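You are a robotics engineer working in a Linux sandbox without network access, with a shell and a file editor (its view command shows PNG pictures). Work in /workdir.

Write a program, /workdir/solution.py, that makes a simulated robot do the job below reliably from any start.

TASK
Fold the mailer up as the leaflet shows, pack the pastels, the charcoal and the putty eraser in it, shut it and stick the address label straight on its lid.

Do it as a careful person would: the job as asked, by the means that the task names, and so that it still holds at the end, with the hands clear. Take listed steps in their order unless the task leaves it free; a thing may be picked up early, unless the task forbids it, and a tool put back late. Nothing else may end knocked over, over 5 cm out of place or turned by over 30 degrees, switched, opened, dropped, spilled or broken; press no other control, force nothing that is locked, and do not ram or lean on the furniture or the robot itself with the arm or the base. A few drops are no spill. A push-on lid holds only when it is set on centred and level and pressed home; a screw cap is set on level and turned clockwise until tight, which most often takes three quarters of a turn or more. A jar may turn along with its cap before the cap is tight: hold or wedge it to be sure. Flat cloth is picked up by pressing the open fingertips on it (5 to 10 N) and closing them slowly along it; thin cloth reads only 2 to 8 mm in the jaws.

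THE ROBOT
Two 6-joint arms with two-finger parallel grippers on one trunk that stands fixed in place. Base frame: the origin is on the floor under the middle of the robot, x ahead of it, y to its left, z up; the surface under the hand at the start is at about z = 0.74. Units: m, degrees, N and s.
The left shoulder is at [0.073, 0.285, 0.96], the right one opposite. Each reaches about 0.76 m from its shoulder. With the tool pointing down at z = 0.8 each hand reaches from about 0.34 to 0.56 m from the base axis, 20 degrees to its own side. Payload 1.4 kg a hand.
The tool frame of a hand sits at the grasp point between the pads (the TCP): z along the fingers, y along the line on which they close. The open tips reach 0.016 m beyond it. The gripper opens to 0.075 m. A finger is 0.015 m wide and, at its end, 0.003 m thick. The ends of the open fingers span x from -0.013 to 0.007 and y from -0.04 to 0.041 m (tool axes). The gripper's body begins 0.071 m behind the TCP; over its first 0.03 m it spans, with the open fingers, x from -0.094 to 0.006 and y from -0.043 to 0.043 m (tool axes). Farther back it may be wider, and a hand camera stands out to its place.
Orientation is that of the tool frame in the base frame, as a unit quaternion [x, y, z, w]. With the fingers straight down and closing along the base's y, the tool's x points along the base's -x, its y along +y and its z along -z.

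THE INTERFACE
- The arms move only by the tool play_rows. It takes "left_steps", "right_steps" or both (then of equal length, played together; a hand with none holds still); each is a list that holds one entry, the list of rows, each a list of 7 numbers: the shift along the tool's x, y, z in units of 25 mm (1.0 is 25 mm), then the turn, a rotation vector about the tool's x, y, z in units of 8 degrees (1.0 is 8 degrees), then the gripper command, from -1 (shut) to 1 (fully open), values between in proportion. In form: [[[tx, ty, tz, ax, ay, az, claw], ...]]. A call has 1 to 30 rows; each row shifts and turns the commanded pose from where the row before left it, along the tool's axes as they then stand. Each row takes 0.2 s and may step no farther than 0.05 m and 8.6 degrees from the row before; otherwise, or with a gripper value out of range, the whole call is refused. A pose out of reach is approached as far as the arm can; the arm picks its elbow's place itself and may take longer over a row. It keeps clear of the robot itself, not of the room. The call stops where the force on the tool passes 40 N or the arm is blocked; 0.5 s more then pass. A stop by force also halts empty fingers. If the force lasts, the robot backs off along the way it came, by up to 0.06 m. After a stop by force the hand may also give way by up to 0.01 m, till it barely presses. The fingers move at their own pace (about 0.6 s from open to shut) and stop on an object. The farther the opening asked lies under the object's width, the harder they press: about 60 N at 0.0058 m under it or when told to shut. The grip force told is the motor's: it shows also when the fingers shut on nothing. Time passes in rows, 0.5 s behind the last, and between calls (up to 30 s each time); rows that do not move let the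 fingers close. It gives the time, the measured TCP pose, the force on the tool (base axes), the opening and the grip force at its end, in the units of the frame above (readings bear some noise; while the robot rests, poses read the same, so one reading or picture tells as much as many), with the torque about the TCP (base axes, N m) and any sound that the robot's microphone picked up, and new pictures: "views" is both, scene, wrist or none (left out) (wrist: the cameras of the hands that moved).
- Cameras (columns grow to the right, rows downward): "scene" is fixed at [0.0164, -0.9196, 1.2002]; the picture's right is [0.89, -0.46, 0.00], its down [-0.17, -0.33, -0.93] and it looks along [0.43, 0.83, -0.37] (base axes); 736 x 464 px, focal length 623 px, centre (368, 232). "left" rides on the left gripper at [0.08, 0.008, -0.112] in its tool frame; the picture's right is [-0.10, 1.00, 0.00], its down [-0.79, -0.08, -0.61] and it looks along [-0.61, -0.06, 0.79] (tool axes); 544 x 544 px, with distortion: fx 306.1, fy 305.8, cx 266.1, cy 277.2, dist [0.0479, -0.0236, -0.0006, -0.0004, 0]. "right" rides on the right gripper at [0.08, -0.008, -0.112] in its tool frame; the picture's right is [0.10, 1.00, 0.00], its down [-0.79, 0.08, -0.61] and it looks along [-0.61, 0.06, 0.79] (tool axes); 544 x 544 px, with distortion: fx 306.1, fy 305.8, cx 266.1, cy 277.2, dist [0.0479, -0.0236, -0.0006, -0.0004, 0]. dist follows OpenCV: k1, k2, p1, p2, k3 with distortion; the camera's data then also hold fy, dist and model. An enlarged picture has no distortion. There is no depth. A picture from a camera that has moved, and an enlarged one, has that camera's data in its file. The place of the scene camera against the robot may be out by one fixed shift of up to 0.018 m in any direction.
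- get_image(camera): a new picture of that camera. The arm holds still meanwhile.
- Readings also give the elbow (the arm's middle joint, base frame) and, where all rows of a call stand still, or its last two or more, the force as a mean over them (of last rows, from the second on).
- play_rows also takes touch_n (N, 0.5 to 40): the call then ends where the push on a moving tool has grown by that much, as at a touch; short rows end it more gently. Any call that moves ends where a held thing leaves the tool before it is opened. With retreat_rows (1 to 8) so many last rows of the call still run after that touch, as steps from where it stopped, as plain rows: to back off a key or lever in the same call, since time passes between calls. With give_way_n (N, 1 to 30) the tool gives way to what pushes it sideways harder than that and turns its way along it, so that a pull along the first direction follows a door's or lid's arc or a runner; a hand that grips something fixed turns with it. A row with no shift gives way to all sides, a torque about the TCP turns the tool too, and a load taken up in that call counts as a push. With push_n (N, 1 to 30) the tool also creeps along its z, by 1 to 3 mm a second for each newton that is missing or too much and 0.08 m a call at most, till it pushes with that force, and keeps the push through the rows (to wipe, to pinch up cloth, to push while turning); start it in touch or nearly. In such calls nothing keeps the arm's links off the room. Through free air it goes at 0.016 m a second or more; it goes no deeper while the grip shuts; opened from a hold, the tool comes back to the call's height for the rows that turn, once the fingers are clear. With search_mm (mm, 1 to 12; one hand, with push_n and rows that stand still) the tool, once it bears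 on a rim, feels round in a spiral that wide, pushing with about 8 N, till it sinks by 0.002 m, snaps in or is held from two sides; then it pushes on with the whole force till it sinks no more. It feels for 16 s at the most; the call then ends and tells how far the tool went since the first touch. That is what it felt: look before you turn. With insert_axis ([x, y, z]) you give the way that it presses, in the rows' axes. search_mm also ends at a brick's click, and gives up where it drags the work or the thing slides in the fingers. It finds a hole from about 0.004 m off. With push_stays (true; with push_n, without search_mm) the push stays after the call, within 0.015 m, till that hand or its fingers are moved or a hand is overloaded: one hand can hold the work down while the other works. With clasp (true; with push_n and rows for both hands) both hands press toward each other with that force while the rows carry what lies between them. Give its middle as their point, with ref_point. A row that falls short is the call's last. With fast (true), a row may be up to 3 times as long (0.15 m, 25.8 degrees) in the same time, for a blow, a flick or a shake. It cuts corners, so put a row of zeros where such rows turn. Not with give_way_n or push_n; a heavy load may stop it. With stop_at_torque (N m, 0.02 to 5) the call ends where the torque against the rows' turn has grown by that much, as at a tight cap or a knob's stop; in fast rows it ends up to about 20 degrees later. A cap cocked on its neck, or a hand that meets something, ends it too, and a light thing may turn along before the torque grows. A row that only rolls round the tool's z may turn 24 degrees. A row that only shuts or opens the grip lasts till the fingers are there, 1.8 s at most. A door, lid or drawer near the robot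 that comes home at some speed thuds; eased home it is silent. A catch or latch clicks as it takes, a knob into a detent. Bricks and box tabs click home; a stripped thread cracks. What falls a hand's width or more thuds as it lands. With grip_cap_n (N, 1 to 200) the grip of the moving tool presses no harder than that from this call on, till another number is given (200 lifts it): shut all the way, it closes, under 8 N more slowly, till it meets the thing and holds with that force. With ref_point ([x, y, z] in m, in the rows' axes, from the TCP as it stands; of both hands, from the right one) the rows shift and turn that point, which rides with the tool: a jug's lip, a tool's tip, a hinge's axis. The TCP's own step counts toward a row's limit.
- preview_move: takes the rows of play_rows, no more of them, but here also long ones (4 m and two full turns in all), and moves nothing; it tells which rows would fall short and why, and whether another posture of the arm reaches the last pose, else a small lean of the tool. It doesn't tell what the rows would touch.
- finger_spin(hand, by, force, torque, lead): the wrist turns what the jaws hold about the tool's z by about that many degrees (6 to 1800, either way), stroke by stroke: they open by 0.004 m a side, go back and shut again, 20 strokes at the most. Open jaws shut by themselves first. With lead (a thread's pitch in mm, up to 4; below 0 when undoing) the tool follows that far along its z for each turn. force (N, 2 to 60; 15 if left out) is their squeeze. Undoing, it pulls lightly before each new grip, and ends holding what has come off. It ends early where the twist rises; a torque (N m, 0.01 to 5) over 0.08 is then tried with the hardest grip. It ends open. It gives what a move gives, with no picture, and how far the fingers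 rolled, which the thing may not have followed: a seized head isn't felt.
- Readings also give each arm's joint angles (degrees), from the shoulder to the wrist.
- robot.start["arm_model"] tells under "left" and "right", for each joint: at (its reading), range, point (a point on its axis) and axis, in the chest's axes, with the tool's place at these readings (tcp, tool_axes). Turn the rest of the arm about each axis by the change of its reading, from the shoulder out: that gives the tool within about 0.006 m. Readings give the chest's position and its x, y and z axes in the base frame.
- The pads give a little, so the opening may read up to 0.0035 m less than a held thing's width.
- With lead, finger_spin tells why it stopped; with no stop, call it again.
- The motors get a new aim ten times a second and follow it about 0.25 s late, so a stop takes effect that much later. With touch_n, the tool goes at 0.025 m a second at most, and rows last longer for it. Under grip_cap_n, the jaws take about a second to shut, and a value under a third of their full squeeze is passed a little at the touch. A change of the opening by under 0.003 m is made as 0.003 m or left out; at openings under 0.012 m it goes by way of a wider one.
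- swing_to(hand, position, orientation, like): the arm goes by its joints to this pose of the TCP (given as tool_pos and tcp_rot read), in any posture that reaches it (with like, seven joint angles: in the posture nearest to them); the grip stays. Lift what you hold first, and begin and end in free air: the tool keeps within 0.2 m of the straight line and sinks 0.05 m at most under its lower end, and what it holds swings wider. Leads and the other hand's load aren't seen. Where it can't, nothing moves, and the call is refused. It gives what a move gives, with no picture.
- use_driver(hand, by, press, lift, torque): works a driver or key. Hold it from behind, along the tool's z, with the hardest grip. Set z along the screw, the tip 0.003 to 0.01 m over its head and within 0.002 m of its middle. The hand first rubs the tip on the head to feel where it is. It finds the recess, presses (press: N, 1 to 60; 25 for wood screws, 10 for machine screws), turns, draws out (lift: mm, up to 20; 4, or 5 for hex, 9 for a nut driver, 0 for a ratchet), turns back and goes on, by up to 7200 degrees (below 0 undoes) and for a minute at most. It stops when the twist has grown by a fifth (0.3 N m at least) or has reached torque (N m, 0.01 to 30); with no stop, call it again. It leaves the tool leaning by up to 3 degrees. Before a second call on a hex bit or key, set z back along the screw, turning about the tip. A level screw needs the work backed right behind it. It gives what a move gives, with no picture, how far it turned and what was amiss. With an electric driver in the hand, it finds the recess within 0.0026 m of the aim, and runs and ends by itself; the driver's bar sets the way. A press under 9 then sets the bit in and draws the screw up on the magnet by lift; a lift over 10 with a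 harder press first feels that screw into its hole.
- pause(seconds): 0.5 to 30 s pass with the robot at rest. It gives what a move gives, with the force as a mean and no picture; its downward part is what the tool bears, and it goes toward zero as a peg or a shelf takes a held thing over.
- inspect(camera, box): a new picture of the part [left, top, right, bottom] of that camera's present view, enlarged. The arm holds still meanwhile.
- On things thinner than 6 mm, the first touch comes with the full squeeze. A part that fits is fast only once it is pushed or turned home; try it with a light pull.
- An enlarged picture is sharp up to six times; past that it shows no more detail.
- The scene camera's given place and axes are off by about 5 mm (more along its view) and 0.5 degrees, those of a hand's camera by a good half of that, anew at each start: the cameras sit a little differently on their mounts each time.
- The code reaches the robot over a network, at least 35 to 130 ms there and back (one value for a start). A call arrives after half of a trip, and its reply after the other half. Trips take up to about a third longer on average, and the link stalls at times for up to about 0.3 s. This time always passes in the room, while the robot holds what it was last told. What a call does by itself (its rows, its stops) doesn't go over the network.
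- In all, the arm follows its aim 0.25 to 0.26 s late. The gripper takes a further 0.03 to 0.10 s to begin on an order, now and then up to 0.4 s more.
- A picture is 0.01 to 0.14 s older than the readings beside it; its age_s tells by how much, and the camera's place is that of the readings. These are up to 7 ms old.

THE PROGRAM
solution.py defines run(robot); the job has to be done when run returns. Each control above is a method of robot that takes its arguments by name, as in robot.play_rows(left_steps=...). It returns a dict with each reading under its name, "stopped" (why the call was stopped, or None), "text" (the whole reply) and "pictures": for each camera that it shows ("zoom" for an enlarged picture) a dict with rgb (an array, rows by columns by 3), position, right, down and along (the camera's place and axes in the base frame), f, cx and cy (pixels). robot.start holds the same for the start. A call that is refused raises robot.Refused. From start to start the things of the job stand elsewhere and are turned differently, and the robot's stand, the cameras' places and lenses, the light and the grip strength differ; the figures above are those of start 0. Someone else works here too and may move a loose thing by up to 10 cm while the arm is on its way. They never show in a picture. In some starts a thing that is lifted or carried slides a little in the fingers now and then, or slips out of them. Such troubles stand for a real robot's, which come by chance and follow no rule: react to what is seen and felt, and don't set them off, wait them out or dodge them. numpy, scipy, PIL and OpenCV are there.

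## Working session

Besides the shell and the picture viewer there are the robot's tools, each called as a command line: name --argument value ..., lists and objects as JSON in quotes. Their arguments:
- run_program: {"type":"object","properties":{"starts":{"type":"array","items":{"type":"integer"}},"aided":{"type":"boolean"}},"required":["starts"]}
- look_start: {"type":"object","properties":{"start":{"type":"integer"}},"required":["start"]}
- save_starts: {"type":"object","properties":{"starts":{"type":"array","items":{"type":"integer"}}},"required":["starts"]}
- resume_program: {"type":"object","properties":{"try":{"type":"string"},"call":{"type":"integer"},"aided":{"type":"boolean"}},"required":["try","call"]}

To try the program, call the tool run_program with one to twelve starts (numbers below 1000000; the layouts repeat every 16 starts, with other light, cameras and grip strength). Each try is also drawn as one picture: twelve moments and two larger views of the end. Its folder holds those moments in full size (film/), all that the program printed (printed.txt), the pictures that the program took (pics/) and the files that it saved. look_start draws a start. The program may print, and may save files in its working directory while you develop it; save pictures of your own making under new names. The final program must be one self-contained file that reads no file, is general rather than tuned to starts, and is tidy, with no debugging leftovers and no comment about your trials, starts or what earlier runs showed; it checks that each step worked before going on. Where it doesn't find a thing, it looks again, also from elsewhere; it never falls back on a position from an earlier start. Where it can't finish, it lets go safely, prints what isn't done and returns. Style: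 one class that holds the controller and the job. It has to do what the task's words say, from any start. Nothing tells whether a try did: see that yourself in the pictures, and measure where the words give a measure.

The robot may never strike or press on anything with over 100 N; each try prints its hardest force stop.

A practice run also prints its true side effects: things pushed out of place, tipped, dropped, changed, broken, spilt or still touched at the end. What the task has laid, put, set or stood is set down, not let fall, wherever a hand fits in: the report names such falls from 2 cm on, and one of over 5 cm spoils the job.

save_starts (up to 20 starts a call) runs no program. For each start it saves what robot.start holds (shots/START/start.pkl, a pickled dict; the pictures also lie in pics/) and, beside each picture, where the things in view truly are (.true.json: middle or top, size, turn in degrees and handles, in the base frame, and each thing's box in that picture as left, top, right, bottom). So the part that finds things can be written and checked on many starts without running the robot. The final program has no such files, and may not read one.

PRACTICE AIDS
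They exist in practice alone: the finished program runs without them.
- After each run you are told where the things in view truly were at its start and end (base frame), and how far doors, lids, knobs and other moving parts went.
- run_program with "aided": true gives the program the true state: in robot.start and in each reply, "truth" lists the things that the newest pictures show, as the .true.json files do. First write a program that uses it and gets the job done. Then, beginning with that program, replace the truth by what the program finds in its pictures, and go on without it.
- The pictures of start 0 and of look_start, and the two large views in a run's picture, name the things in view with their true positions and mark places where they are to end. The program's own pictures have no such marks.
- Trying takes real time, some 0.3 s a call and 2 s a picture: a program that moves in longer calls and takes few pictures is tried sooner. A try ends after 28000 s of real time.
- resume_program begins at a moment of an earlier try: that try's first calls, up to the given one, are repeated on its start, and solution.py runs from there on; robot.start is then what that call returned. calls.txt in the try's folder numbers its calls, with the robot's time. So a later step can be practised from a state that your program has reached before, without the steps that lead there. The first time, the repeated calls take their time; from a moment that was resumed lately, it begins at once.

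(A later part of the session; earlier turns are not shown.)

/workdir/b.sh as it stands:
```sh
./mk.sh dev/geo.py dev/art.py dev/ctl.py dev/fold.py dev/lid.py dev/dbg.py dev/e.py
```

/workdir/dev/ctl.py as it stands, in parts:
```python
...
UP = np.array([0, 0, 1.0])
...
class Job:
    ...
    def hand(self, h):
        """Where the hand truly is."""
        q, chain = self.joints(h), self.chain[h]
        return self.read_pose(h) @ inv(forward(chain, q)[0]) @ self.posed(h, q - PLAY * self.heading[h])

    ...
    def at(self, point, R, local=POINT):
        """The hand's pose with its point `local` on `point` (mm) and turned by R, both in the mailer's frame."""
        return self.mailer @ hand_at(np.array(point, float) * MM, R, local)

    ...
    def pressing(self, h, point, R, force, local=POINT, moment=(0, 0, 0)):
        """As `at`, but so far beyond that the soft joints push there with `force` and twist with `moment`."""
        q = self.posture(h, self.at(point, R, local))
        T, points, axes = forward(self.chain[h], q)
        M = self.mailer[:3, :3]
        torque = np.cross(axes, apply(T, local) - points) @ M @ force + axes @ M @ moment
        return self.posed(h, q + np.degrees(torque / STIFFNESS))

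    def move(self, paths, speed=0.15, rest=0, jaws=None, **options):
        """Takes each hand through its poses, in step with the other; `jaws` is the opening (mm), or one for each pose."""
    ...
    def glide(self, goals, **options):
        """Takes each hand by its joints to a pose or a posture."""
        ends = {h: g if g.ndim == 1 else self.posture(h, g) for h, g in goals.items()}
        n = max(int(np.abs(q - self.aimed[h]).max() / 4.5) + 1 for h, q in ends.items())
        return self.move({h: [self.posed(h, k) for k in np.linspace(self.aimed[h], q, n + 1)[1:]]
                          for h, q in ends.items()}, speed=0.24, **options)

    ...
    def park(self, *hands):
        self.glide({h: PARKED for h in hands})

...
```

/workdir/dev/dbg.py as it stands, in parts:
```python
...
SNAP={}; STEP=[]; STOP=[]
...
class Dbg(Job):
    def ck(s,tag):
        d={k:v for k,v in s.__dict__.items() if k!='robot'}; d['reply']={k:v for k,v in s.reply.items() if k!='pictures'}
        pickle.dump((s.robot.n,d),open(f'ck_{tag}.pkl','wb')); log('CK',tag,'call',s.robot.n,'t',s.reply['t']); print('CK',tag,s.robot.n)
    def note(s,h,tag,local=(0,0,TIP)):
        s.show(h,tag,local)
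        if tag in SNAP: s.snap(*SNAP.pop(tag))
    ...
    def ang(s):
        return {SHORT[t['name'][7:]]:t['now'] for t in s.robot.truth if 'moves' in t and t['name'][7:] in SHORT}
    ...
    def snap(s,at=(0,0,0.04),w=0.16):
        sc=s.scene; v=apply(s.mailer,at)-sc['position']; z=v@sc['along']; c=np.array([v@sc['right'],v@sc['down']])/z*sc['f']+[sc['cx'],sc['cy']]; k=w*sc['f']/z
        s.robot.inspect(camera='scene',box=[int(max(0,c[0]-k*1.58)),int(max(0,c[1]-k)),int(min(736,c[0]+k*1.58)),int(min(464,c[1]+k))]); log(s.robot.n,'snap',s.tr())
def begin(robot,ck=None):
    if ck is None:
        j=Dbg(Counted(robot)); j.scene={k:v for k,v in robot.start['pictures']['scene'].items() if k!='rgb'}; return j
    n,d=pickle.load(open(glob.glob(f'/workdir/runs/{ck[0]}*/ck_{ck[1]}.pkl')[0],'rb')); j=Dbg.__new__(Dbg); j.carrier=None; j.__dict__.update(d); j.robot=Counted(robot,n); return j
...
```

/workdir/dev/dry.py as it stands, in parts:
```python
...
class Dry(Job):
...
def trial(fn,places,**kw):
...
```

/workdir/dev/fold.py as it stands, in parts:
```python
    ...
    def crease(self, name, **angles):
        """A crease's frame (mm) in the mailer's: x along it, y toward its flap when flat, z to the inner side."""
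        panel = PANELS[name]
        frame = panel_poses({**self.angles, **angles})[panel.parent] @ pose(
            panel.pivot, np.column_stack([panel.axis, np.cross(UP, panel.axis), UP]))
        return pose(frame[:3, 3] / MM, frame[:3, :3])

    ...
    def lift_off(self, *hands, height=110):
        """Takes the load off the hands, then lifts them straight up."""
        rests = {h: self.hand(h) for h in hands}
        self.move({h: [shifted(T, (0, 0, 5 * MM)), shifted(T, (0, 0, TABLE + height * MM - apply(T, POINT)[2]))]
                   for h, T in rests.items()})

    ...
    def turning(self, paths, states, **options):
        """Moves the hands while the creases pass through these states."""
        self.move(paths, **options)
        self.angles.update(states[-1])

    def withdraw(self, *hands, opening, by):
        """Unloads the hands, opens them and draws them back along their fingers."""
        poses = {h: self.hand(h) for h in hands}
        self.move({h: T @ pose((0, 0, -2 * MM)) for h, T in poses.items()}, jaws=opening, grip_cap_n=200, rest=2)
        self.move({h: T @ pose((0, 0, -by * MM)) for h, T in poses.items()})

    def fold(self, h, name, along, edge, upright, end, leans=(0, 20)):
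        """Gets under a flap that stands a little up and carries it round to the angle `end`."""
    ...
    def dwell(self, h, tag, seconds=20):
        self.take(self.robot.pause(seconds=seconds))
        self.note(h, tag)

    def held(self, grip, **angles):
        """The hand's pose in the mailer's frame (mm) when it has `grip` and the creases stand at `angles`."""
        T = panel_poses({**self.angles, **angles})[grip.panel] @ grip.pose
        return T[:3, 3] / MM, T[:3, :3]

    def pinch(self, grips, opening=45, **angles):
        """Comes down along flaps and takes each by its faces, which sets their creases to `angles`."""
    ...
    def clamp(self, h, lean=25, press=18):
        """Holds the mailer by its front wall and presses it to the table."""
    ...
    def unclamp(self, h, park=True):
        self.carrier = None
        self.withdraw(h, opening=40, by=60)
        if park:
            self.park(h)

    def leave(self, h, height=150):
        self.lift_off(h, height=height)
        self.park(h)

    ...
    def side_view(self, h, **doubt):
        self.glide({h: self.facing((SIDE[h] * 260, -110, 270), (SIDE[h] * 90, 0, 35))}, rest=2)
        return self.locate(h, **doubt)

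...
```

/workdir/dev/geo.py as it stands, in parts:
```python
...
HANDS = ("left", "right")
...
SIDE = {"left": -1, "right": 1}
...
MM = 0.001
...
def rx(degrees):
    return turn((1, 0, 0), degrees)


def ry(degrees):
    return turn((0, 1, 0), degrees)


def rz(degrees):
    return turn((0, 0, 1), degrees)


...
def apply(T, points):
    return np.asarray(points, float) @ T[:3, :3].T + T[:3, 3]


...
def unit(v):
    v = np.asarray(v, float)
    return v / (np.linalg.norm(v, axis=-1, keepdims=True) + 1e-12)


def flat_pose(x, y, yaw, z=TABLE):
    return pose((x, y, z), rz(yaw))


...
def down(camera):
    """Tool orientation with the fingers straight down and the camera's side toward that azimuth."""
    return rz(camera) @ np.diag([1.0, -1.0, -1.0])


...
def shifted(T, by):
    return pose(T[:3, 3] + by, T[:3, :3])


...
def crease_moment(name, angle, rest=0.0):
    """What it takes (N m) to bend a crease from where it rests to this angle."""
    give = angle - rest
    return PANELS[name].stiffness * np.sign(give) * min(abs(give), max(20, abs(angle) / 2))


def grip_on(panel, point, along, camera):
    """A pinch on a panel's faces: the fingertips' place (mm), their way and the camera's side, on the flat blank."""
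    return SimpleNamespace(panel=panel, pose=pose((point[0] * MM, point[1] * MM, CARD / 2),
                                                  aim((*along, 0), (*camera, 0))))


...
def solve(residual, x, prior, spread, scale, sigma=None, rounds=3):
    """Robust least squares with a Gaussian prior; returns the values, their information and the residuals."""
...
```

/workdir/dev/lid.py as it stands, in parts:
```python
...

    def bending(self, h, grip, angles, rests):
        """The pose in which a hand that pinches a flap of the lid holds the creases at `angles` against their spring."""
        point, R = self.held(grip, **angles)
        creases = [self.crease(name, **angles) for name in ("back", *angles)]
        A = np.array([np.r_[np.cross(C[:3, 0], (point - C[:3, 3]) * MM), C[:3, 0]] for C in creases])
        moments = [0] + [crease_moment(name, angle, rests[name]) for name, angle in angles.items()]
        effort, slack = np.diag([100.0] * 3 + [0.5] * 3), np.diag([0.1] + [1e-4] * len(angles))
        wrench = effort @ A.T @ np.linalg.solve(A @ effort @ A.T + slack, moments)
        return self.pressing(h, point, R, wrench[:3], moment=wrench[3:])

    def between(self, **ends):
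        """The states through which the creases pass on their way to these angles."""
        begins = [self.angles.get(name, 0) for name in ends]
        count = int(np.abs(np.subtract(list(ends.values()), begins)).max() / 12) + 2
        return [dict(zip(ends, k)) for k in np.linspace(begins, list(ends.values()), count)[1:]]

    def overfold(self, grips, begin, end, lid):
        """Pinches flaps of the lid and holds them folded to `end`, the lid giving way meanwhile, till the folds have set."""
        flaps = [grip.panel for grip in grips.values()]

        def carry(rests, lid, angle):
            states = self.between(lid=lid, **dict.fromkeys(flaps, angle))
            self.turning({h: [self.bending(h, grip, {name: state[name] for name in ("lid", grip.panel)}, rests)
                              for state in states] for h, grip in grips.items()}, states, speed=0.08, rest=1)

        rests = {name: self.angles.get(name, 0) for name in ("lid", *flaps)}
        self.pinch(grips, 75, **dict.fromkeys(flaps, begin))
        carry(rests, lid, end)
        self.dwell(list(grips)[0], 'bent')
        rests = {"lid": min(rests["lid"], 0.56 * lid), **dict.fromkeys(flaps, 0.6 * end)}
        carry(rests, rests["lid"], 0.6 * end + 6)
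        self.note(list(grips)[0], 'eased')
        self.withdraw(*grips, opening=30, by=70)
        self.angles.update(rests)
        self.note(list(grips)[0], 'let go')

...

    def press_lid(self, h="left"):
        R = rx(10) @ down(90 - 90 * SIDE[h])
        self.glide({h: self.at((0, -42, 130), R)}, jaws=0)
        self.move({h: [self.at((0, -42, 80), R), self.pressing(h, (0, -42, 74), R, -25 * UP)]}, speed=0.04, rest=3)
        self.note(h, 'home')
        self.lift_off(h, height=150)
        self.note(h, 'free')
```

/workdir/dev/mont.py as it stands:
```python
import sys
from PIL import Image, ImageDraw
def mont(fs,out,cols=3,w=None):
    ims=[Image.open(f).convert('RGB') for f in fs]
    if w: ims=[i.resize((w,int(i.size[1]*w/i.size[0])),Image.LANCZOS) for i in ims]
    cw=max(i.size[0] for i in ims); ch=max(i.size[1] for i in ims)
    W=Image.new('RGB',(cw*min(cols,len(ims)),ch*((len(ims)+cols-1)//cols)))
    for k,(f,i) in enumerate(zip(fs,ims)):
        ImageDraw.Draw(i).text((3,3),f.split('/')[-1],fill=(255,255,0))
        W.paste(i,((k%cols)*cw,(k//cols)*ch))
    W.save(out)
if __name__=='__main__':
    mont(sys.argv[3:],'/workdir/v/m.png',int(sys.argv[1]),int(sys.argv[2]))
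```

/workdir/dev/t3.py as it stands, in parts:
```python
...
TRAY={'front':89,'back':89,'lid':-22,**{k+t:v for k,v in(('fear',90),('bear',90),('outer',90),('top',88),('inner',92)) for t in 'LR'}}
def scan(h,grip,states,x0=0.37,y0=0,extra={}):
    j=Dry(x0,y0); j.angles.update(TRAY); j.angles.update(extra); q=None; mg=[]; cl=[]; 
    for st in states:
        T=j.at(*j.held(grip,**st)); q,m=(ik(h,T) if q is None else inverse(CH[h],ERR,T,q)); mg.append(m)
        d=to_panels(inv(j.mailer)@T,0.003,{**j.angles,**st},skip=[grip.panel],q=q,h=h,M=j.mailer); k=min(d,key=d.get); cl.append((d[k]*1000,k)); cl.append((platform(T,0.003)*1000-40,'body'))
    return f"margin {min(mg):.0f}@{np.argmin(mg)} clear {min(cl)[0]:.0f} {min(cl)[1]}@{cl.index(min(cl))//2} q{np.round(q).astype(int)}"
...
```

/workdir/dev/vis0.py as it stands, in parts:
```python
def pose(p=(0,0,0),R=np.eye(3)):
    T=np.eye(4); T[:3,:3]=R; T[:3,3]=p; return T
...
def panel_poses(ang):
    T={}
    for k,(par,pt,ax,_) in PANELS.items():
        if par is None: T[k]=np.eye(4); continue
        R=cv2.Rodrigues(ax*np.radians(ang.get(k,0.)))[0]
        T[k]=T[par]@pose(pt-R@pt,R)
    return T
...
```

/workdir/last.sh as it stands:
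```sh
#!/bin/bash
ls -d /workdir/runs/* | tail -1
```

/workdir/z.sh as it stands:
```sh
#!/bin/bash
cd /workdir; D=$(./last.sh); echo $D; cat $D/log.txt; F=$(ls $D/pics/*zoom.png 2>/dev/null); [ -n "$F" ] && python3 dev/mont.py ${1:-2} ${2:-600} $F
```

resume_program --try "056_start13" --call 309 --aided true

```text
start 13: the program ran to its end; ended at 844 s after 14 calls; force stops 0; side effects: none; picture: runs/057_start13/film.png
truly, at the start (base frame, m): mailer middle [0.376, 0.023, 0.741], turned -99.0 degrees; pastels middle [0.502, -0.299, 0.757], turned -73.0 degrees; mailer inside top [0.38, 0.023, 0.743], turned -99.0 degrees; charcoal middle [0.429, -0.317, 0.756], turned -79.0 degrees; putty eraser middle [0.369, -0.342, 0.756], turned -68.0 degrees; label middle [0.398, 0.38, 0.815], turned -90.0 degrees; mailer front wall middle [0.283, 0.038, 0.741], turned to 0.0 degrees (shut 90.0, open 0.0); mailer right inner wall middle [0.343, -0.185, 0.741], turned to 0.0 degrees (shut 90.0, open 0.0); mailer right wall top middle [0.349, -0.147, 0.741], turned to 0.0 degrees (shut 90.0, open 0.0); mailer left front ear middle [0.303, 0.158, 0.741], turned to -0.0 degrees (shut 90.0, open 0.0); mailer right outer wall middle [0.355, -0.109, 0.741], turned to -0.0 degrees (shut 90.0, open 0.0); mailer right front ear middle [0.265, -0.082, 0.741], turned to -0.0 degrees (shut 90.0, open 0.0); picking board middle [0.439, -0.315, 0.744], turned -76.0 degrees; mailer left outer wall middle [0.397, 0.156, 0.741], turned to -0.0 degrees (shut 90.0, open 0.0); mailer right back ear middle [0.449, -0.111, 0.741], turned to 0.0 degrees (shut 90.0, open 0.0); mailer left wall top middle [0.403, 0.194, 0.741], turned to 0.0 degrees (shut 90.0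, open 0.0)
truly, at the end (base frame, m): mailer middle [0.382, 0.016, 0.741], turned -89.0 degrees; pastels middle [0.502, -0.299, 0.757], turned -73.0 degrees; mailer inside top [0.386, 0.016, 0.743], turned -89.0 degrees; charcoal middle [0.429, -0.317, 0.756], turned -79.0 degrees; putty eraser middle [0.369, -0.342, 0.756], turned -68.0 degrees; label middle [0.398, 0.38, 0.815], turned -90.0 degrees; mailer right wall top middle [0.383, -0.08, 0.813], turned to 87.6 degrees (shut 90.0, open 0.0); mailer right lid wing middle [0.464, -0.086, 0.87], turned to 52.8 degrees (shut 90.0, open 0.0); mailer right outer wall middle [0.383, -0.083, 0.777], turned to 89.6 degrees (shut 90.0, open 0.0); mailer right inner wall middle [0.383, -0.076, 0.778], turned to 91.9 degrees (shut 90.0, open 0.0); mailer right back ear middle [0.416, -0.079, 0.775], turned to 89.5 degrees (shut 90.0, open 0.0); label feeder middle [0.424, 0.379, 0.777], turned -90.0 degrees; mailer tuck flap middle [0.491, 0.018, 0.919], turned to 92.1 degrees (shut 90.0, open 0.0); mailer front wall middle [0.323, 0.015, 0.777], turned to 90.1 degrees (shut 90.0, open 0.0); mailer lid middle [0.478, 0.018, 0.856], turned to -41.4 degrees (shut 90.0, open 0.0); mailer back wall middle [0.44, 0.017, 0.777], turned to 90.3 degrees (shut 90.0, open 0.0)
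truly, parts that move: mailer front wall turns from 90 (shut) to 0 (open) degrees: 0 at the start, 0 to 90.4 on the way, 90.1 at the end; mailer right inner wall turns from 90 (shut) to 0 (open) degrees: 0 at the start, 0 to 91.9 on the way, 91.9 at the end; mailer right wall top turns from 90 (shut) to 0 (open) degrees: 0 at the start, 0 to 87.7 on the way, 87.6 at the end; mailer left front ear turns from 90 (shut) to 0 (open) degrees: -0 at the start, -0 to 89.9 on the way, 89.8 at the end; mailer right outer wall turns from 90 (shut) to 0 (open) degrees: -0 at the start, -0 to 89.6 on the way, 89.6 at the end; mailer right front ear turns from 90 (shut) to 0 (open) degrees: -0 at the start, -0 to -0 on the way, -0 at the end; mailer left outer wall turns from 90 (shut) to 0 (open) degrees: -0 at the start, -0 to 89.7 on the way, 89.6 at the end; mailer right back ear turns from 90 (shut) to 0 (open) degrees: 0 at the start, 0 to 89.5 on the way, 89.5 at the end
CK low 323
```

```bash
cd /workdir && ./z.sh 2 600
```

```text
/workdir/runs/057_start13
312 st0 l p -97.7,63.6,160.2 d 4,1,3 F -3,-1,-3 g0 M(0.377,-0.002,0.743,-91.0,t2) wingL=81 wingR=77
313 st1 l p -74.0,57.7,164.0 d 3,0,2 F 0,5,-0 g0 M(0.382,0.016,0.741,-89.0,t0) lid=-41 wingL=55 wingR=53
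313 wings l p -74.0,57.7,164.0 d 3,0,2 F 0,5,-0 g0 
314 snap 
314 wings r p 72.2,57.1,161.9 d -2,1,5 F 1,-1,-2 g0 
315 st0 l p -72.6,6.3,151.4 d 0,1,1 F -0,5,0 g0 
316 st1 l p -75.2,-27.0,110.9 d 2,2,-1 F -1,3,0 g0 
317 st2 l p -75.0,-31.6,94.5 d 1,2,-2 F -0,0,2 g0 
317 wings l p -75.0,-31.6,94.5 d 1,2,-2 F -0,0,2 g0 
317 wings r p 73.0,-29.8,93.9 d 0,1,-1 F 1,0,2 g0 
318 lowered l p -75.0,-31.6,94.5 d 1,2,-2 F -1,-0,2 g0 
319 snap 
320 released l p -134.6,-27.6,159.5 d -0,-4,5 F 1,1,-2 g0 
323 SEE r 0.85/297 mv -19.6,2.5,1.2 err 1,1,-0 back=94(90) lid=-45(-41) wingR=87(53)
CK low call 323 t 844.0
```

```bash
cd /workdir && cat > dev/t5.py <<'E'
__name__='x'; exec(open('/workdir/dev/t3.py').read())
h='right'
for x0 in (0.39,0.42):
  for diag in (0.47,0.8):
    g=grip_on('tuck',(15,272),(-diag,-1),(1,0))
    for lid in (-30,-20,-10,0,8):
        print(x0,diag,lid,scan(h,g,[dict(lid=a,tuck=96) for a in np.linspace(-40,lid,4)],x0=x0,extra={'wingL':55,'wingR':55}))
print('FORK')
for x0 in (0.36,0.39):
 for lean in (45,55,65):
  for roll in (0,15,30):
    j=Dry(x0,0); j.angles.update(TRAY); out=[]
    for lid in (-30,-15,0,15,30,45):
        R=rx(lid)@rz(roll)@ry(lean)@down(0)
        p=apply(panel_poses({**j.angles,'lid':lid})['lid'],np.array([75,205,18])*MM)/MM
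        q,m=ik(h,j.at(p,R)); out.append(int(m))
    print(x0,lean,roll,out,np.round(q))
E
python3 dev/t5.py
```

```text
0.39 0.47 -30 margin 46@3 clear 23 lid@2 q[ 44  20 127 -36 105 -72]
0.39 0.47 -20 margin 32@3 clear 23 lid@1 q[ 47  23 135 -56 111 -78]
0.39 0.47 -10 margin 9@3 clear 23 lid@3 q[ 51  31 141 -79 115 -86]
0.39 0.47 0 margin -14@3 clear 23 lid@2 q[  54   43  142 -102  118  -95]
0.39 0.47 8 margin -31@3 clear 17 body@3 q[  55   54  140 -119  119 -102]
0.39 0.8 -30 margin 42@3 clear 21 lid@2 q[ 37  19 133 -44  86 -75]
0.39 0.8 -20 margin 25@3 clear 21 lid@1 q[ 40  22 141 -63  91 -80]
0.39 0.8 -10 margin 4@3 clear 21 lid@0 q[ 44  30 146 -84  95 -87]
0.39 0.8 0 margin -17@3 clear 21 lid@0 q[  46   42  148 -105   98  -94]
0.39 0.8 8 margin -33@3 clear 21 lid@3 q[  48   53  147 -121   99 -100]
0.42 0.47 -30 margin 44@3 clear 23 lid@1 q[ 41  24 121 -34 102 -74]
0.42 0.47 -20 margin 34@3 clear 23 lid@2 q[ 44  26 130 -54 107 -79]
0.42 0.47 -10 margin 12@3 clear 23 lid@3 q[ 47  33 136 -76 112 -86]
0.42 0.47 0 margin -10@3 clear 23 lid@2 q[ 49  44 138 -98 114 -94]
0.42 0.47 8 margin -27@3 clear 23 lid@3 q[  51   54  136 -115  115 -101]
0.42 0.8 -30 margin 42@3 clear 21 lid@2 q[ 34  23 127 -42  83 -76]
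0.42 0.8 -20 margin 28@3 clear 21 lid@1 q[ 37  25 135 -60  88 -81]
0.42 0.8 -10 margin 8@3 clear 21 lid@3 q[ 40  32 141 -80  91 -87]
0.42 0.8 0 margin -13@3 clear 21 lid@1 q[  42   43  143 -101   94  -93]
0.42 0.8 8 margin -28@3 clear 21 lid@3 q[  44   53  142 -116   94  -99]
FORK
0.36 45 0 [-2, 27, 46, 50, 31, 15] [ 35.   2. 159. -42.  73. -65.]
0.36 45 15 [-99, 4, 32, 37, 38, 23] [ 33.  -1. 151. -20.  68. -80.]
0.36 45 30 [-99, -99, 12, 18, 21, 22] [ 33.   0. 142.   0.  68. -96.]
0.36 55 0 [8, 31, 36, 41, 28, 13] [ 27.   8. 161. -52.  57. -67.]
0.36 55 15 [-99, 4, 28, 31, 33, 24] [ 26.   2. 151. -21.  53. -86.]
0.36 55 30 [-99, -122, 4, 9, 13, 15] [  26.    4.  139.    5.   54. -103.]
0.36 65 0 [19, 22, 25, 29, 26, 13] [ 20.  16. 161. -62.  42. -68.]
0.36 65 15 [-99, 1, 21, 25, 26, 26] [ 19.   7. 148. -19.  38. -92.]
0.36 65 30 [-99, -99, -116, -122, 2, 5] [  20.    9.  133.   14.   42. -113.]
0.39 45 0 [-99, 21, 45, 52, 37, 21] [ 31.   7. 154. -40.  69. -67.]
0.39 45 15 [-99, -4, 27, 34, 35, 29] [ 29.   5. 145. -18.  66. -83.]
0.39 45 30 [-99, -99, 5, 15, 18, 19] [ 29.   6. 135.   2.  66. -98.]
0.39 55 0 [-3, 30, 35, 40, 34, 20] [ 24.  12. 155. -48.  54. -69.]
0.39 55 15 [-99, -4, 26, 29, 30, 29] [ 23.   8. 144. -18.  51. -88.]
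0.39 55 30 [-99, -99, -127, 7, 10, 12] [  23.    9.  132.    8.   53. -106.]
0.39 65 0 [11, 22, 25, 29, 33, 20] [ 18.  19. 154. -56.  40. -70.]
0.39 65 15 [-99, -8, 19, 22, 24, 23] [ 17.  13. 141. -15.  37. -94.]
0.39 65 30 [-99, -99, -114, -120, 0, 2] [  18.   15.  126.   18.   41. -115.]
```

```bash
cd /workdir && cp dev/lid.py dev/lid_old.py
python3 - <<'E'
s=open('/workdir/dev/lid.py').read()
a=s.index('    def bending'); b=s.index('    def between')
s=s[:a]+'''    def bending(self, h, grip, angles, rests, weight):
        """The pose in which a hand that pinches a flap of the lid holds the creases at `angles` against their spring."""
        point, R = self.held(grip, **angles)
        creases = [self.crease(name, **angles) for name in ("back", *angles)]
        A = np.array([np.r_[np.cross(C[:3, 0], (point - C[:3, 3]) * MM), C[:3, 0]] for C in creases])
        moments = [0] + [crease_moment(name, angle, rests[name]) for name, angle in angles.items()]
        effort, slack = np.diag([100.0] * 3 + [0.5] * 3), np.diag([0.1] + [1e-4] * len(angles))
        load = np.r_[-weight * UP, 0, 0, 0]
        wrench = load + effort @ A.T @ np.linalg.solve(A @ effort @ A.T + slack, moments - A @ load)
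        return self.pressing(h, point, R, wrench[:3], moment=wrench[3:])

'''+s[b:]
a=s.index('    def overfold'); b=s.index('    def press_lid')
s=s[:a]+'''    def overfold(self, grips, begin, end, lid, last, weight=0):
        """Pinches flaps of the lid and holds them folded to `end`, the lid giving way meanwhile, till the folds have set."""
        flaps = [grip.panel for grip in grips.values()]

        def carry(rests, lid, angle):
            states = self.between(lid=lid, **dict.fromkeys(flaps, angle))
            self.turning({h: [self.bending(h, grip, {name: state[name] for name in ("lid", grip.panel)},
                                           {**rests, "lid": max(rests["lid"], state["lid"] - 6)}, weight)
                              for state in states] for h, grip in grips.items()}, states, speed=0.08, rest=1)

        rests = {name: self.angles.get(name, 0) for name in ("lid", *flaps)}
        self.pinch(grips, 75, **dict.fromkeys(flaps, begin))
        carry(rests, lid, end)
        self.dwell(list(grips)[0], 'bent')
        rests = {"lid": min(rests["lid"], 0.56 * lid), **dict.fromkeys(flaps, 0.6 * end)}
        carry(rests, rests["lid"], 0.6 * end + 10)
        carry(rests, last, 0.6 * end + 10)
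        self.note(list(grips)[0], 'eased')
        self.withdraw(*grips, opening=30, by=60)
        self.angles.update(rests, lid=last - 5)
        self.note(list(grips)[0], 'let go')

    def fold_wings(self):
        self.overfold({h: grip_on("wing" + h[0].upper(), (s * 112, 188), (-s * 1.6, -1), (0, -1))
                       for h, s in SIDE.items()}, 24, 92, self.angles["lid"], -3, 4)
        self.park(*HANDS)

    def squeeze_wings(self):
        """Slides open jaws over lid and wing from both sides, and squeezes till the wings stay square."""
        R = {h: rx(-8) @ ry(s * 55) @ down(90 - 90 * s) for h, s in SIDE.items()}
        rest = self.angles["wingR"]

        def fork(h, x, behind, gap, wing=rest):
            P = panel_poses(self.angles)["lid"]
            s, name = SIDE[h], "wing" + h[0].upper()
            push = crease_moment(name, wing, rest) * np.sin(np.radians(wing)) / (40 * MM)
            return self.pressing(h, apply(P, np.array([s * x, 191, gap / 2 - behind]) * MM) / MM, R[h], (-s * push, 0, 0))

        self.glide({h: fork(h, 180, 10, 48) for h in HANDS}, jaws=48)
        self.move({h: fork(h, 135, 10, 48) for h in HANDS}, rest=1)
        way = np.array([(118, 10, 48, 58), (104, 10, 49, 75), (93, 9, 50, 90), (80, 7, 48, 108), (66, 5, 42, 127), (54, 2, 30, 146),
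                        (52, 0, 20, 158)], float)
        self.turning({h: [fork(h, *row) for row in way] for h in HANDS}, [dict(wingL=w, wingR=w) for w in way[:, 3]],
                     jaws=list(way[:, 2]), speed=0.04, rest=2)
        self.dwell("left", 'squeezed')
        self.note("right", 'squeezed')
        way = np.array([(60, 8, 55, 122), (85, 10, 60, 98), (125, 10, 60, 93), (180, 10, 60, 93)], float)
        self.turning({h: [fork(h, *row[:3]) for row in way] for h in HANDS}, [dict(wingL=w, wingR=w) for w in way[:, 3]],
                     jaws=list(way[:, 2]), speed=0.05)
        self.note("left", 'free')
        self.park(*HANDS)

    def fold_tuck(self):
        self.clamp("left", lean=33)
        self.overfold({"right": grip_on("tuck", (15, 272), (-0.47, -1), (1, 0))}, 36, 140, -66, -16)
        self.leave("right", 230)
        self.unclamp("left")

    def lid_moment(self, angle):
        return crease_moment("lid", angle, min(angle - 7, 0))

    def spot(self, panel, place, off=0.0, **angles):
        """A place (mm) on a panel's outer face, and the way into the panel there."""
        P = panel_poses({**self.angles, **angles})[panel]
        return apply(P, np.array([*place, -3 - off]) * MM) / MM, P[:3, 2]

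    def lower_lid(self):
        """Takes the lid half way down by pressing on its front edge."""
        def turned(lid):
            return rx(np.interp(lid, (-15, 47), (3, 42))) @ ry(25) @ down(0)

        def pressed(state):
            point = self.spot("tuck", (30, 259), **state)[0]
            arm = (point - self.crease("lid")[:3, 3]) * (0, MM, MM)
            force = -7 * unit(arm) + np.cross((1, 0, 0), arm) * self.lid_moment(state["lid"]) / (arm @ arm)
            return self.pressing("right", point, turned(state["lid"]), force)

        lid, tuck = self.angles["lid"], self.angles["tuck"]
        self.glide({"right": self.at(self.spot("tuck", (30, 259), 45)[0], turned(lid))}, jaws=0)
        self.move({"right": self.at(self.spot("tuck", (30, 259), 5)[0], turned(lid))}, speed=0.08, rest=1)
        states = [dict(lid=angle, tuck=tuck + 9) for angle in np.linspace(lid + 2, 47, 7)]
        self.turning({"right": [pressed(state) for state in states]}, states, speed=0.05, rest=1)
        self.angles["tuck"] = tuck
        self.note("right", 'lowered')

    def tuck_in(self):
        """One hand presses the lid down while the other pushes the tuck flap in behind the front wall."""
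        on_lid, on_tuck, spot = ry(-30) @ down(180), rx(45) @ ry(25) @ down(0), self.spot

        def both(state, pushed=True):
            (press, _), (push, normal) = spot("lid", (-25, 180), **state), spot("tuck", (30, 287), **state)
            hinge = self.crease("lid")[:3, 3]
            shove = normal * crease_moment("tuck", state["tuck"], rest) / (43 * MM) * pushed
            force = -shove * (0, 1, 0) - (0, 1 * pushed, 0)
            moment = self.lid_moment(state["lid"]) + 0.05 - (np.cross(push - hinge, shove) + np.cross(press - hinge, force))[0] * MM
            force[2] = moment / ((press - hinge)[1] * MM)
            return self.pressing("left", press, on_lid, force), self.pressing("right", push, on_tuck, shove)

        rest = self.angles["tuck"]
        over = spot("lid", (-25, 180), 15)[0]
        self.glide({"left": self.at(over + (-50, 10, 70), on_lid)}, jaws=0)
        self.move({"left": self.at(over, on_lid)}, rest=1)
        self.move({"left": both(dict(lid=47, tuck=rest), False)[0]}, speed=0.04, rest=1)
        self.move({"right": [self.at(spot("tuck", (30, y), 14)[0], on_tuck) for y in (259, 287)]}, speed=0.06, rest=1)
        self.note("left", 'has it')
        for lid, tuck in ((48, rest + 5), (50, 116), (65, 114)):
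            states = self.between(lid=lid, tuck=tuck)
            self.turning(dict(zip(HANDS, zip(*map(both, states)))), states, speed=0.04, rest=2)
            self.note("left", 'tuck%d' % lid)
            self.note("right", 'tuck')
        self.move({"right": self.hand("right") @ pose((0, 0, -70 * MM))})
        self.note("left", 'tucked')
        states = self.between(lid=91, tuck=90)
        self.turning({"left": [both(state, False)[0] for state in states]}, states, speed=0.03, rest=2)
        self.note("left", 'shut')
        self.lift_off("left", height=130)
        self.note("left", 'free')

'''+s[b:]
open('/workdir/dev/lid.py','w').write(s)
E
cat > dev/t4.py <<'E'
__name__='x'; exec(open('/workdir/dev/t3.py').read())
SK={'clamp':('front',),'fold_wings':('wing',),'overfold<fold_tuck':('tuck',),'fold_tuck':('tuck','front'),'squeeze_wings':('wing',)}
def f(j):
    j.angles.update(TRAY); j.fold_wings(); j.squeeze_wings(); j.fold_tuck(); j.lower_lid(); j.tuck_in(); j.park('right'); j.press_lid()
trial(f,[(0.39,0)],skip=SK,lim=dict(margin=10,hands=20,body=60,card=12))
E
python3 dev/t4.py
```

```text
(0.39, 0)
   FAIL the right hand can't reach [ 0.503 -0.037  0.984]: [ 28.  67.   1.  99.  70. -60.] ['lower_lid:707']
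   card -16 squeeze_wings:671 r lid
   card 6 squeeze_wings:676 l tuck
   hands 1 carry:635<overfold<fold_tuck 
   card 12 carry:635<overfold<fold_tuck r lid
   hands 2 withdraw:375<overfold<fold_tuck 
   hands 12 withdraw:376<overfold<fold_tuck 
   card 5 park:156<leave<fold_tuck r wingR
```

```bash
cd /workdir && python3 - <<'E'
s=open('/workdir/dev/lid.py').read()
a=s.index('    def overfold'); b=s.index('    def squeeze_wings')
s=s[:a]+'''    def carry(self, grips, rests, lid, angle, weight=0):
        """Takes pinched flaps of the lid, and the lid by them, to these angles."""
        states = self.between(lid=lid, **{grip.panel: angle for grip in grips.values()})
        self.turning({h: [self.bending(h, grip, {name: state[name] for name in ("lid", grip.panel)},
                                       {"lid": max(rests[0], state["lid"] - 6), grip.panel: rests[1]}, weight)
                          for state in states] for h, grip in grips.items()}, states, speed=0.08, rest=1)
        self.note(list(grips)[0], 'carried')

    def fold_wings(self):
        grips = {h: grip_on("wing" + h[0].upper(), (s * 112, 188), (-s * 1.6, -1), (0, -1)) for h, s in SIDE.items()}
        lid = self.angles["lid"]
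        self.pinch(grips, 75, wingL=24, wingR=24)
        self.carry(grips, (lid, 0), lid, 92)
        self.carry(grips, (lid, 0), -3, 92, 4)
        self.dwell("left", 'bent', 10)
        self.carry(grips, (-8, 55), -6, 62, 2)
        self.withdraw(*HANDS, opening=30, by=60)
        self.angles.update(lid=-8, wingL=53, wingR=53)
        self.note("left", 'let go')
        self.park(*HANDS)

'''+s[b:]
a=s.index('    def fold_tuck'); b=s.index('    def lid_moment')
s=s[:a]+'''    def fold_tuck(self):
        grips = {"right": grip_on("tuck", (15, 272), (-0.47, -1), (1, 0))}
        self.clamp("left", lean=38)
        self.pinch(grips, 75, tuck=36)
        self.carry(grips, (self.angles["lid"], 0), -62, 140)
        self.dwell("right", 'bent')
        self.carry(grips, (-36, 85), -38, 92)
        self.unclamp("left")
        self.carry(grips, (-36, 85), -12, 93, 5)
        self.withdraw("right", opening=30, by=50)
        self.angles.update(lid=-17, tuck=85)
        self.note("right", 'let go')
        self.lift_off("right", height=245)

'''+s[b:]
s=s.replace("(-15, 47), (3, 42)","(-15, 47), (18, 42)").replace('(30, 259), 45)[0], turned(lid))}, jaws=0)','(30, 259), 30)[0], turned(lid))}, jaws=0)')
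open('/workdir/dev/lid.py','w').write(s)
E
python3 dev/t4.py
```

```text
(0.39, 0)
   card -16 squeeze_wings:665 r lid
   card 6 squeeze_wings:670 l tuck
   card 12 carry:632<fold_tuck r lid
   card 3 lower_lid:710 r tuck
   card -1 lower_lid:712 r tuck
   card -2 tuck_in:733 l lid
   card -2 tuck_in:738 l lid
   card -1 tuck_in:744 l lid
   card 4 lift_off:268<tuck_in l lid
   card -1 press_lid:752 l lid
   card 4 lift_off:268<press_lid l lid
```

```bash
cd /workdir && cat > dev/e.py <<'E'
def exp(robot):
    j=begin(robot,('055_start13','tray')); j.robot.truth=robot.start['truth']
    j.angles.update({k+t:90 for k in('fear','bear','outer') for t in 'LR'})
    j.home=flat_pose(0.39,0,-90); j.clamp('left'); j.unclamp('left')
    j.side_view('right',lid=(-45,10)); j.park('right')
    j.fold_wings(); j.side_view('right',lid=(-45,10)); j.park('right'); j.ck('wings')
    SNAP['squeezed']=((0,0.03,0.09),0.14); STEP[:]=[2]
    j.squeeze_wings(); j.side_view('right',lid=(-45,10)); j.park('right'); j.ck('square')
    if j.ang().get('wingR',90)<80: return
    j.fold_tuck(); j.side_view('right',lid=(-60,10),tuck=(0,120)); j.park('right'); j.ck('tuck')
    SNAP['lowered']=((0,0,0.09),0.14); STEP[:]=[2]
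    j.lower_lid(); j.ck('low')
    if j.ang().get('lid',45)<30: return
    SNAP['tuck65']=((0,0,0.07),0.12)
    j.tuck_in(); j.park('right'); j.ck('shut'); j.press_lid(); j.park('left'); j.snap((0,0,0.05),0.1); j.ck('home')
E
./b.sh
```

```text
built
```

resume_program --try "055_start13" --call 264 --aided true

```text
start 13: the program ran to its end; ended at 786 s after 37 calls; force stops 0; side effects: none; picture: runs/058_start13/film.png
truly, at the start (base frame, m): mailer middle [0.376, 0.023, 0.741], turned -99.0 degrees; pastels middle [0.502, -0.299, 0.757], turned -73.0 degrees; mailer inside top [0.38, 0.023, 0.743], turned -99.0 degrees; charcoal middle [0.429, -0.317, 0.756], turned -79.0 degrees; putty eraser middle [0.369, -0.342, 0.756], turned -68.0 degrees; label middle [0.398, 0.38, 0.815], turned -90.0 degrees; mailer front wall middle [0.283, 0.038, 0.741], turned to 0.0 degrees (shut 90.0, open 0.0); mailer right inner wall middle [0.343, -0.185, 0.741], turned to 0.0 degrees (shut 90.0, open 0.0); mailer right wall top middle [0.349, -0.147, 0.741], turned to 0.0 degrees (shut 90.0, open 0.0); mailer left front ear middle [0.303, 0.158, 0.741], turned to -0.0 degrees (shut 90.0, open 0.0); mailer right outer wall middle [0.355, -0.109, 0.741], turned to -0.0 degrees (shut 90.0, open 0.0); mailer right front ear middle [0.265, -0.082, 0.741], turned to -0.0 degrees (shut 90.0, open 0.0); picking board middle [0.439, -0.315, 0.744], turned -76.0 degrees; mailer left outer wall middle [0.397, 0.156, 0.741], turned to -0.0 degrees (shut 90.0, open 0.0); mailer right back ear middle [0.449, -0.111, 0.741], turned to 0.0 degrees (shut 90.0, open 0.0); mailer left wall top middle [0.403, 0.194, 0.741], turned to 0.0 degrees (shut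 90.0, open 0.0)
truly, at the end (base frame, m): mailer middle [0.302, 0.01, 0.741], turned -91.0 degrees; pastels middle [0.502, -0.299, 0.757], turned -73.0 degrees; charcoal middle [0.429, -0.317, 0.756], turned -79.0 degrees; putty eraser middle [0.369, -0.342, 0.756], turned -68.0 degrees; label middle [0.398, 0.38, 0.815], turned -90.0 degrees; label feeder middle [0.424, 0.379, 0.777], turned -90.0 degrees; mailer left lid wing middle [0.358, 0.111, 0.874], turned to 54.0 degrees (shut 90.0, open 0.0); picking board middle [0.439, -0.315, 0.744], turned -76.0 degrees; mailer right lid wing middle [0.353, -0.095, 0.874], turned to 52.1 degrees (shut 90.0, open 0.0); mailer left wall top middle [0.304, 0.105, 0.813], turned to 84.4 degrees (shut 90.0, open 0.0); mailer right wall top middle [0.299, -0.085, 0.813], turned to 87.6 degrees (shut 90.0, open 0.0); mailer left outer wall middle [0.304, 0.108, 0.777], turned to 89.7 degrees (shut 90.0, open 0.0); mailer left inner wall middle [0.304, 0.101, 0.778], turned to 95.0 degrees (shut 90.0, open 0.0); mailer left front ear middle [0.271, 0.106, 0.776], turned to 89.9 degrees (shut 90.0, open 0.0); mailer right outer wall middle [0.299, -0.089, 0.777], turned to 89.6 degrees (shut 90.0, open 0.0); mailer right back ear middle [0.331, -0.086, 0.775], turned to 89.5 degrees (shut 90.0, open 0.0)
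truly, parts that move: mailer front wall turns from 90 (shut) to 0 (open) degrees: 0 at the start, 0 to 89.5 on the way, 89.5 at the end; mailer right inner wall turns from 90 (shut) to 0 (open) degrees: 0 at the start, 0 to 91.8 on the way, 91.8 at the end; mailer right wall top turns from 90 (shut) to 0 (open) degrees: 0 at the start, 0 to 87.7 on the way, 87.6 at the end; mailer left front ear turns from 90 (shut) to 0 (open) degrees: -0 at the start, -0 to 89.9 on the way, 89.9 at the end; mailer right outer wall turns from 90 (shut) to 0 (open) degrees: -0 at the start, -0 to 89.6 on the way, 89.6 at the end; mailer right front ear turns from 90 (shut) to 0 (open) degrees: -0 at the start, -0 to -0 on the way, -0 at the end; mailer left outer wall turns from 90 (shut) to 0 (open) degrees: -0 at the start, -0 to 89.7 on the way, 89.7 at the end; mailer right back ear turns from 90 (shut) to 0 (open) degrees: 0 at the start, 0 to 89.5 on the way, 89.5 at the end
CK wings 288
CK square 301
```

```bash
cd /workdir && ./z.sh 2 600
```

```text
/workdir/runs/058_start13
267 pinched l p -46.0,-60.5,47.5 d 1,1,0 F -0,-1,0 g3 M(0.362,0.047,0.742,-88.0,t0) 
269 clamped l p -50.8,-60.0,45.7 d -12,-8,-10 F -0,0,18 g3 M(0.386,0.004,0.742,-89.0,t0) 
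274 SEE r 0.86/271 mv -3.9,-1.2,0.3 err 0,3,-1 lid=-22
278 pinched l p -108.1,69.6,130.8 d -2,2,-1 F -0,6,-0 g2 M(0.381,0.002,0.746,-89.0,t3) lid=-20 wingL=23 wingR=24
278 pinched r p 109.5,71.6,126.0 d 0,0,4 F 0,7,-1 g2 
279 carried l p -85.4,59.8,136.4 d 1,-1,-0 F -5,-4,1 g2 M(0.386,0.004,0.749,-91.0,t2) wingL=94 wingR=89
280 carried l p -86.4,35.2,128.6 d 0,-2,-3 F 2,0,6 g2 M(0.383,0.005,0.742,-91.0,t0) lid=-5 wingR=90
281 bent l p -86.1,35.3,128.7 d 0,-2,-3 F 1,1,3 g2 M(0.383,0.005,0.741,-91.0,t0) 
282 carried l p -99.0,40.7,129.7 d -2,-1,-2 F 2,1,-2 g2 M(0.383,0.005,0.742,-91.0,t0) wingL=64 wingR=60
284 let go l p -119.7,7.0,170.1 d -3,-7,-3 F 2,2,1 g30 M(0.382,0.006,0.741,-91.0,t0) lid=-13 wingL=54 wingR=52
287 SEE r 0.82/179 mv -3.3,-4.6,-1.5 err -1,2,-0 lid=-15
CK wings call 288 t 735.1
291 st0 l p -101.9,57.6,137.5 d 5,1,2 F -2,7,-1 g48 M(0.357,0.008,0.741,-92.0,t0) wingL=58 wingR=55
292 st1 l p -72.8,53.5,143.1 d 8,0,3 F -6,-3,1 g48 M(0.325,0.011,0.742,-86.0,t0) back=91 lid=-12 wingL=54 wingR=52
293 st2 l p -64.4,57.8,139.5 d 23,0,4 F -27,-3,7 g30 M(0.323,0.008,0.741,-90.0,t0) lid=-18 tuck=5
294 st3 l p -65.6,62.4,136.9 d 23,-1,3 F -27,-2,7 g20 M(0.321,0.008,0.742,-91.0,t0) lid=-24 tuck=10
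295 squeezed l p -66.0,62.5,136.6 d 23,-1,3 F -26,-1,5 g20 M(0.321,0.009,0.742,-91.0,t0) tuck=10
296 snap 
296 squeezed r p 65.3,62.5,132.7 d -22,-1,7 F 27,-5,2 g20 
297 free l p -178.9,55.1,139.1 d -1,-2,-3 F 2,-6,0 g60 M(0.302,0.01,0.741,-91.0,t0) 
300 SEE r 0.78/325 mv 0.4,-79.4,-1.0 err 1,3,-1 lid=-19 wingR=93(52)
CK square call 301 t 785.6
```

View /workdir/v/m.png

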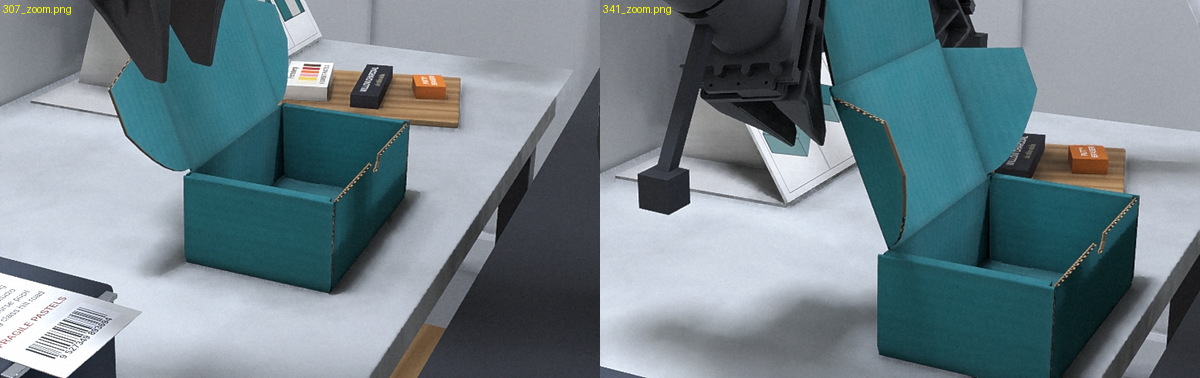

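```bash
cd /workdir
python3 - <<'E'
s=open('/workdir/dev/lid.py').read()
a=s.index('    def fold_wings'); b=s.index('    def fold_tuck')
s=s[:a]+'''    def fold_wing(self, h):
        """One finger pushes the wing round while the other comes to back the lid, and the two squeeze the fold."""
        s, name = SIDE[h], "wing" + h[0].upper()
        R = rx(-2) @ ry(s * 62) @ down(90 - 90 * s)

        def fork(wing, lid, back, off=0.0, pushing=False):
            P = panel_poses({**self.angles, "lid": lid, name: wing})[name]
            point = apply(P, np.array([s * 129, 192, -off]) * MM) / MM
            gap = np.clip(61 + back - point[1], 0, 75)
            force = P[:3, 2] * (1, wing < 90, 0) * crease_moment(name, wing) / (42 * MM) * pushing
            return self.pressing(h, point, R, force, np.array([-7.5, s * gap / 2, 16]) * MM), gap

        start = fork(0, self.angles["lid"], -99, off=24)[0]
        self.glide({h: shifted(start, self.mailer[:3, :3] @ (s * 55, 0, 25) * MM)}, jaws=0)
        self.move({h: start}, rest=1)
        way = [(12, self.angles["lid"], -99), (20, 6, -30), (40, 7, -15), (60, 4, 5), (78, 2, 18), (95, 0, 18), (112, 0, 10),
               (128, 0, 3), (143, 0, 0), (157, 0, 0)]
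        path, gaps = zip(*(fork(*row, pushing=True) for row in way))
        self.turning({h: path}, [{name: wing, "lid": lid} for wing, lid, _ in way], jaws=list(gaps), speed=0.04, rest=2)
        self.dwell(h, 'squeezed')
        way = [(135, 0, 3), (115, 0, 8), (95, 0, 12), (75, 0, 12)]
        path, gaps = zip(*(fork(*row) for row in way))
        self.turning({h: path}, [{name: max(wing, 92), "lid": lid} for wing, lid, _ in way], jaws=list(gaps), speed=0.06)
        self.move({h: shifted(self.goal[h], self.mailer[:3, :3] @ (s * 60, 0, 20) * MM)})
        self.note(h, 'free')
        self.park(h)

'''+s[b:]
s=s.replace('''        self.clamp("left", lean=38)
''','')
open('/workdir/dev/lid.py','w').write(s)
E
cat > dev/t4.py <<'E'
__name__='x'; exec(open('/workdir/dev/t3.py').read())
SK={'clamp':('front',),'fold_tuck':('tuck','front')}
def f(j):
    j.angles.update(TRAY); j.clamp('right'); j.fold_wing('left'); j.unclamp('right'); j.clamp('left',lean=38); j.fold_wing('right'); j.fold_tuck(); j.lower_lid(); j.tuck_in(); j.park('right'); j.press_lid()
trial(f,[(0.39,0)],skip=SK,lim=dict(margin=10,hands=20,body=60,card=12))
E
python3 dev/t4.py
```

```text
(0.39, 0)
   card 7 fold_wing:651 l wingL
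   card -21 fold_wing:655 l wingL
   card 0 fold_wing:659 r wingR
   card 12 pinch:417<clamp l wingL
   card 12 carry:632<fold_tuck r lid
   card 3 lower_lid:698 r tuck
   card -1 lower_lid:700 r tuck
   card -2 tuck_in:721 l lid
   card -2 tuck_in:726 l lid
   card -1 tuck_in:732 l lid
   card 4 lift_off:268<tuck_in l lid
   card -1 press_lid:740 l lid
   card 4 lift_off:268<press_lid l lid
```

```bash
cd /workdir && cat > dev/e.py <<'E'
def exp(robot):
    j=begin(robot,('055_start13','tray')); j.robot.truth=robot.start['truth']
    j.angles.update({k+t:90 for k in('fear','bear','outer') for t in 'LR'})
    j.home=flat_pose(0.39,0,-90); j.clamp('right'); j.side_view('left',lid=(-45,10))
    SNAP['squeezed']=((0,0.03,0.09),0.14); STEP[:]=[2]
    j.fold_wing('left'); j.side_view('left',lid=(-30,15),wingL=(0,120)); j.park('left'); j.unclamp('right'); j.ck('wing1')
    if j.ang().get('wingL',90)<80: return
    j.clamp('left',lean=38); j.side_view('right',lid=(-30,15)); j.fold_wing('right'); j.side_view('right',lid=(-30,15),wingR=(0,120)); j.park('right'); j.ck('square')
    if j.ang().get('wingR',90)<80: return
    j.fold_tuck(); j.side_view('right',lid=(-60,10),tuck=(0,120)); j.park('right'); j.ck('tuck')
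    SNAP['lowered']=((0,0,0.09),0.14); STEP[:]=[2]
    j.lower_lid(); j.ck('low')
    if j.ang().get('lid',45)<30: return
    SNAP['tuck65']=((0,0,0.07),0.12)
    j.tuck_in(); j.park('right'); j.ck('shut'); j.press_lid(); j.park('left'); j.snap((0,0,0.05),0.1); j.ck('home')
E
./b.sh
```

```text
built
```

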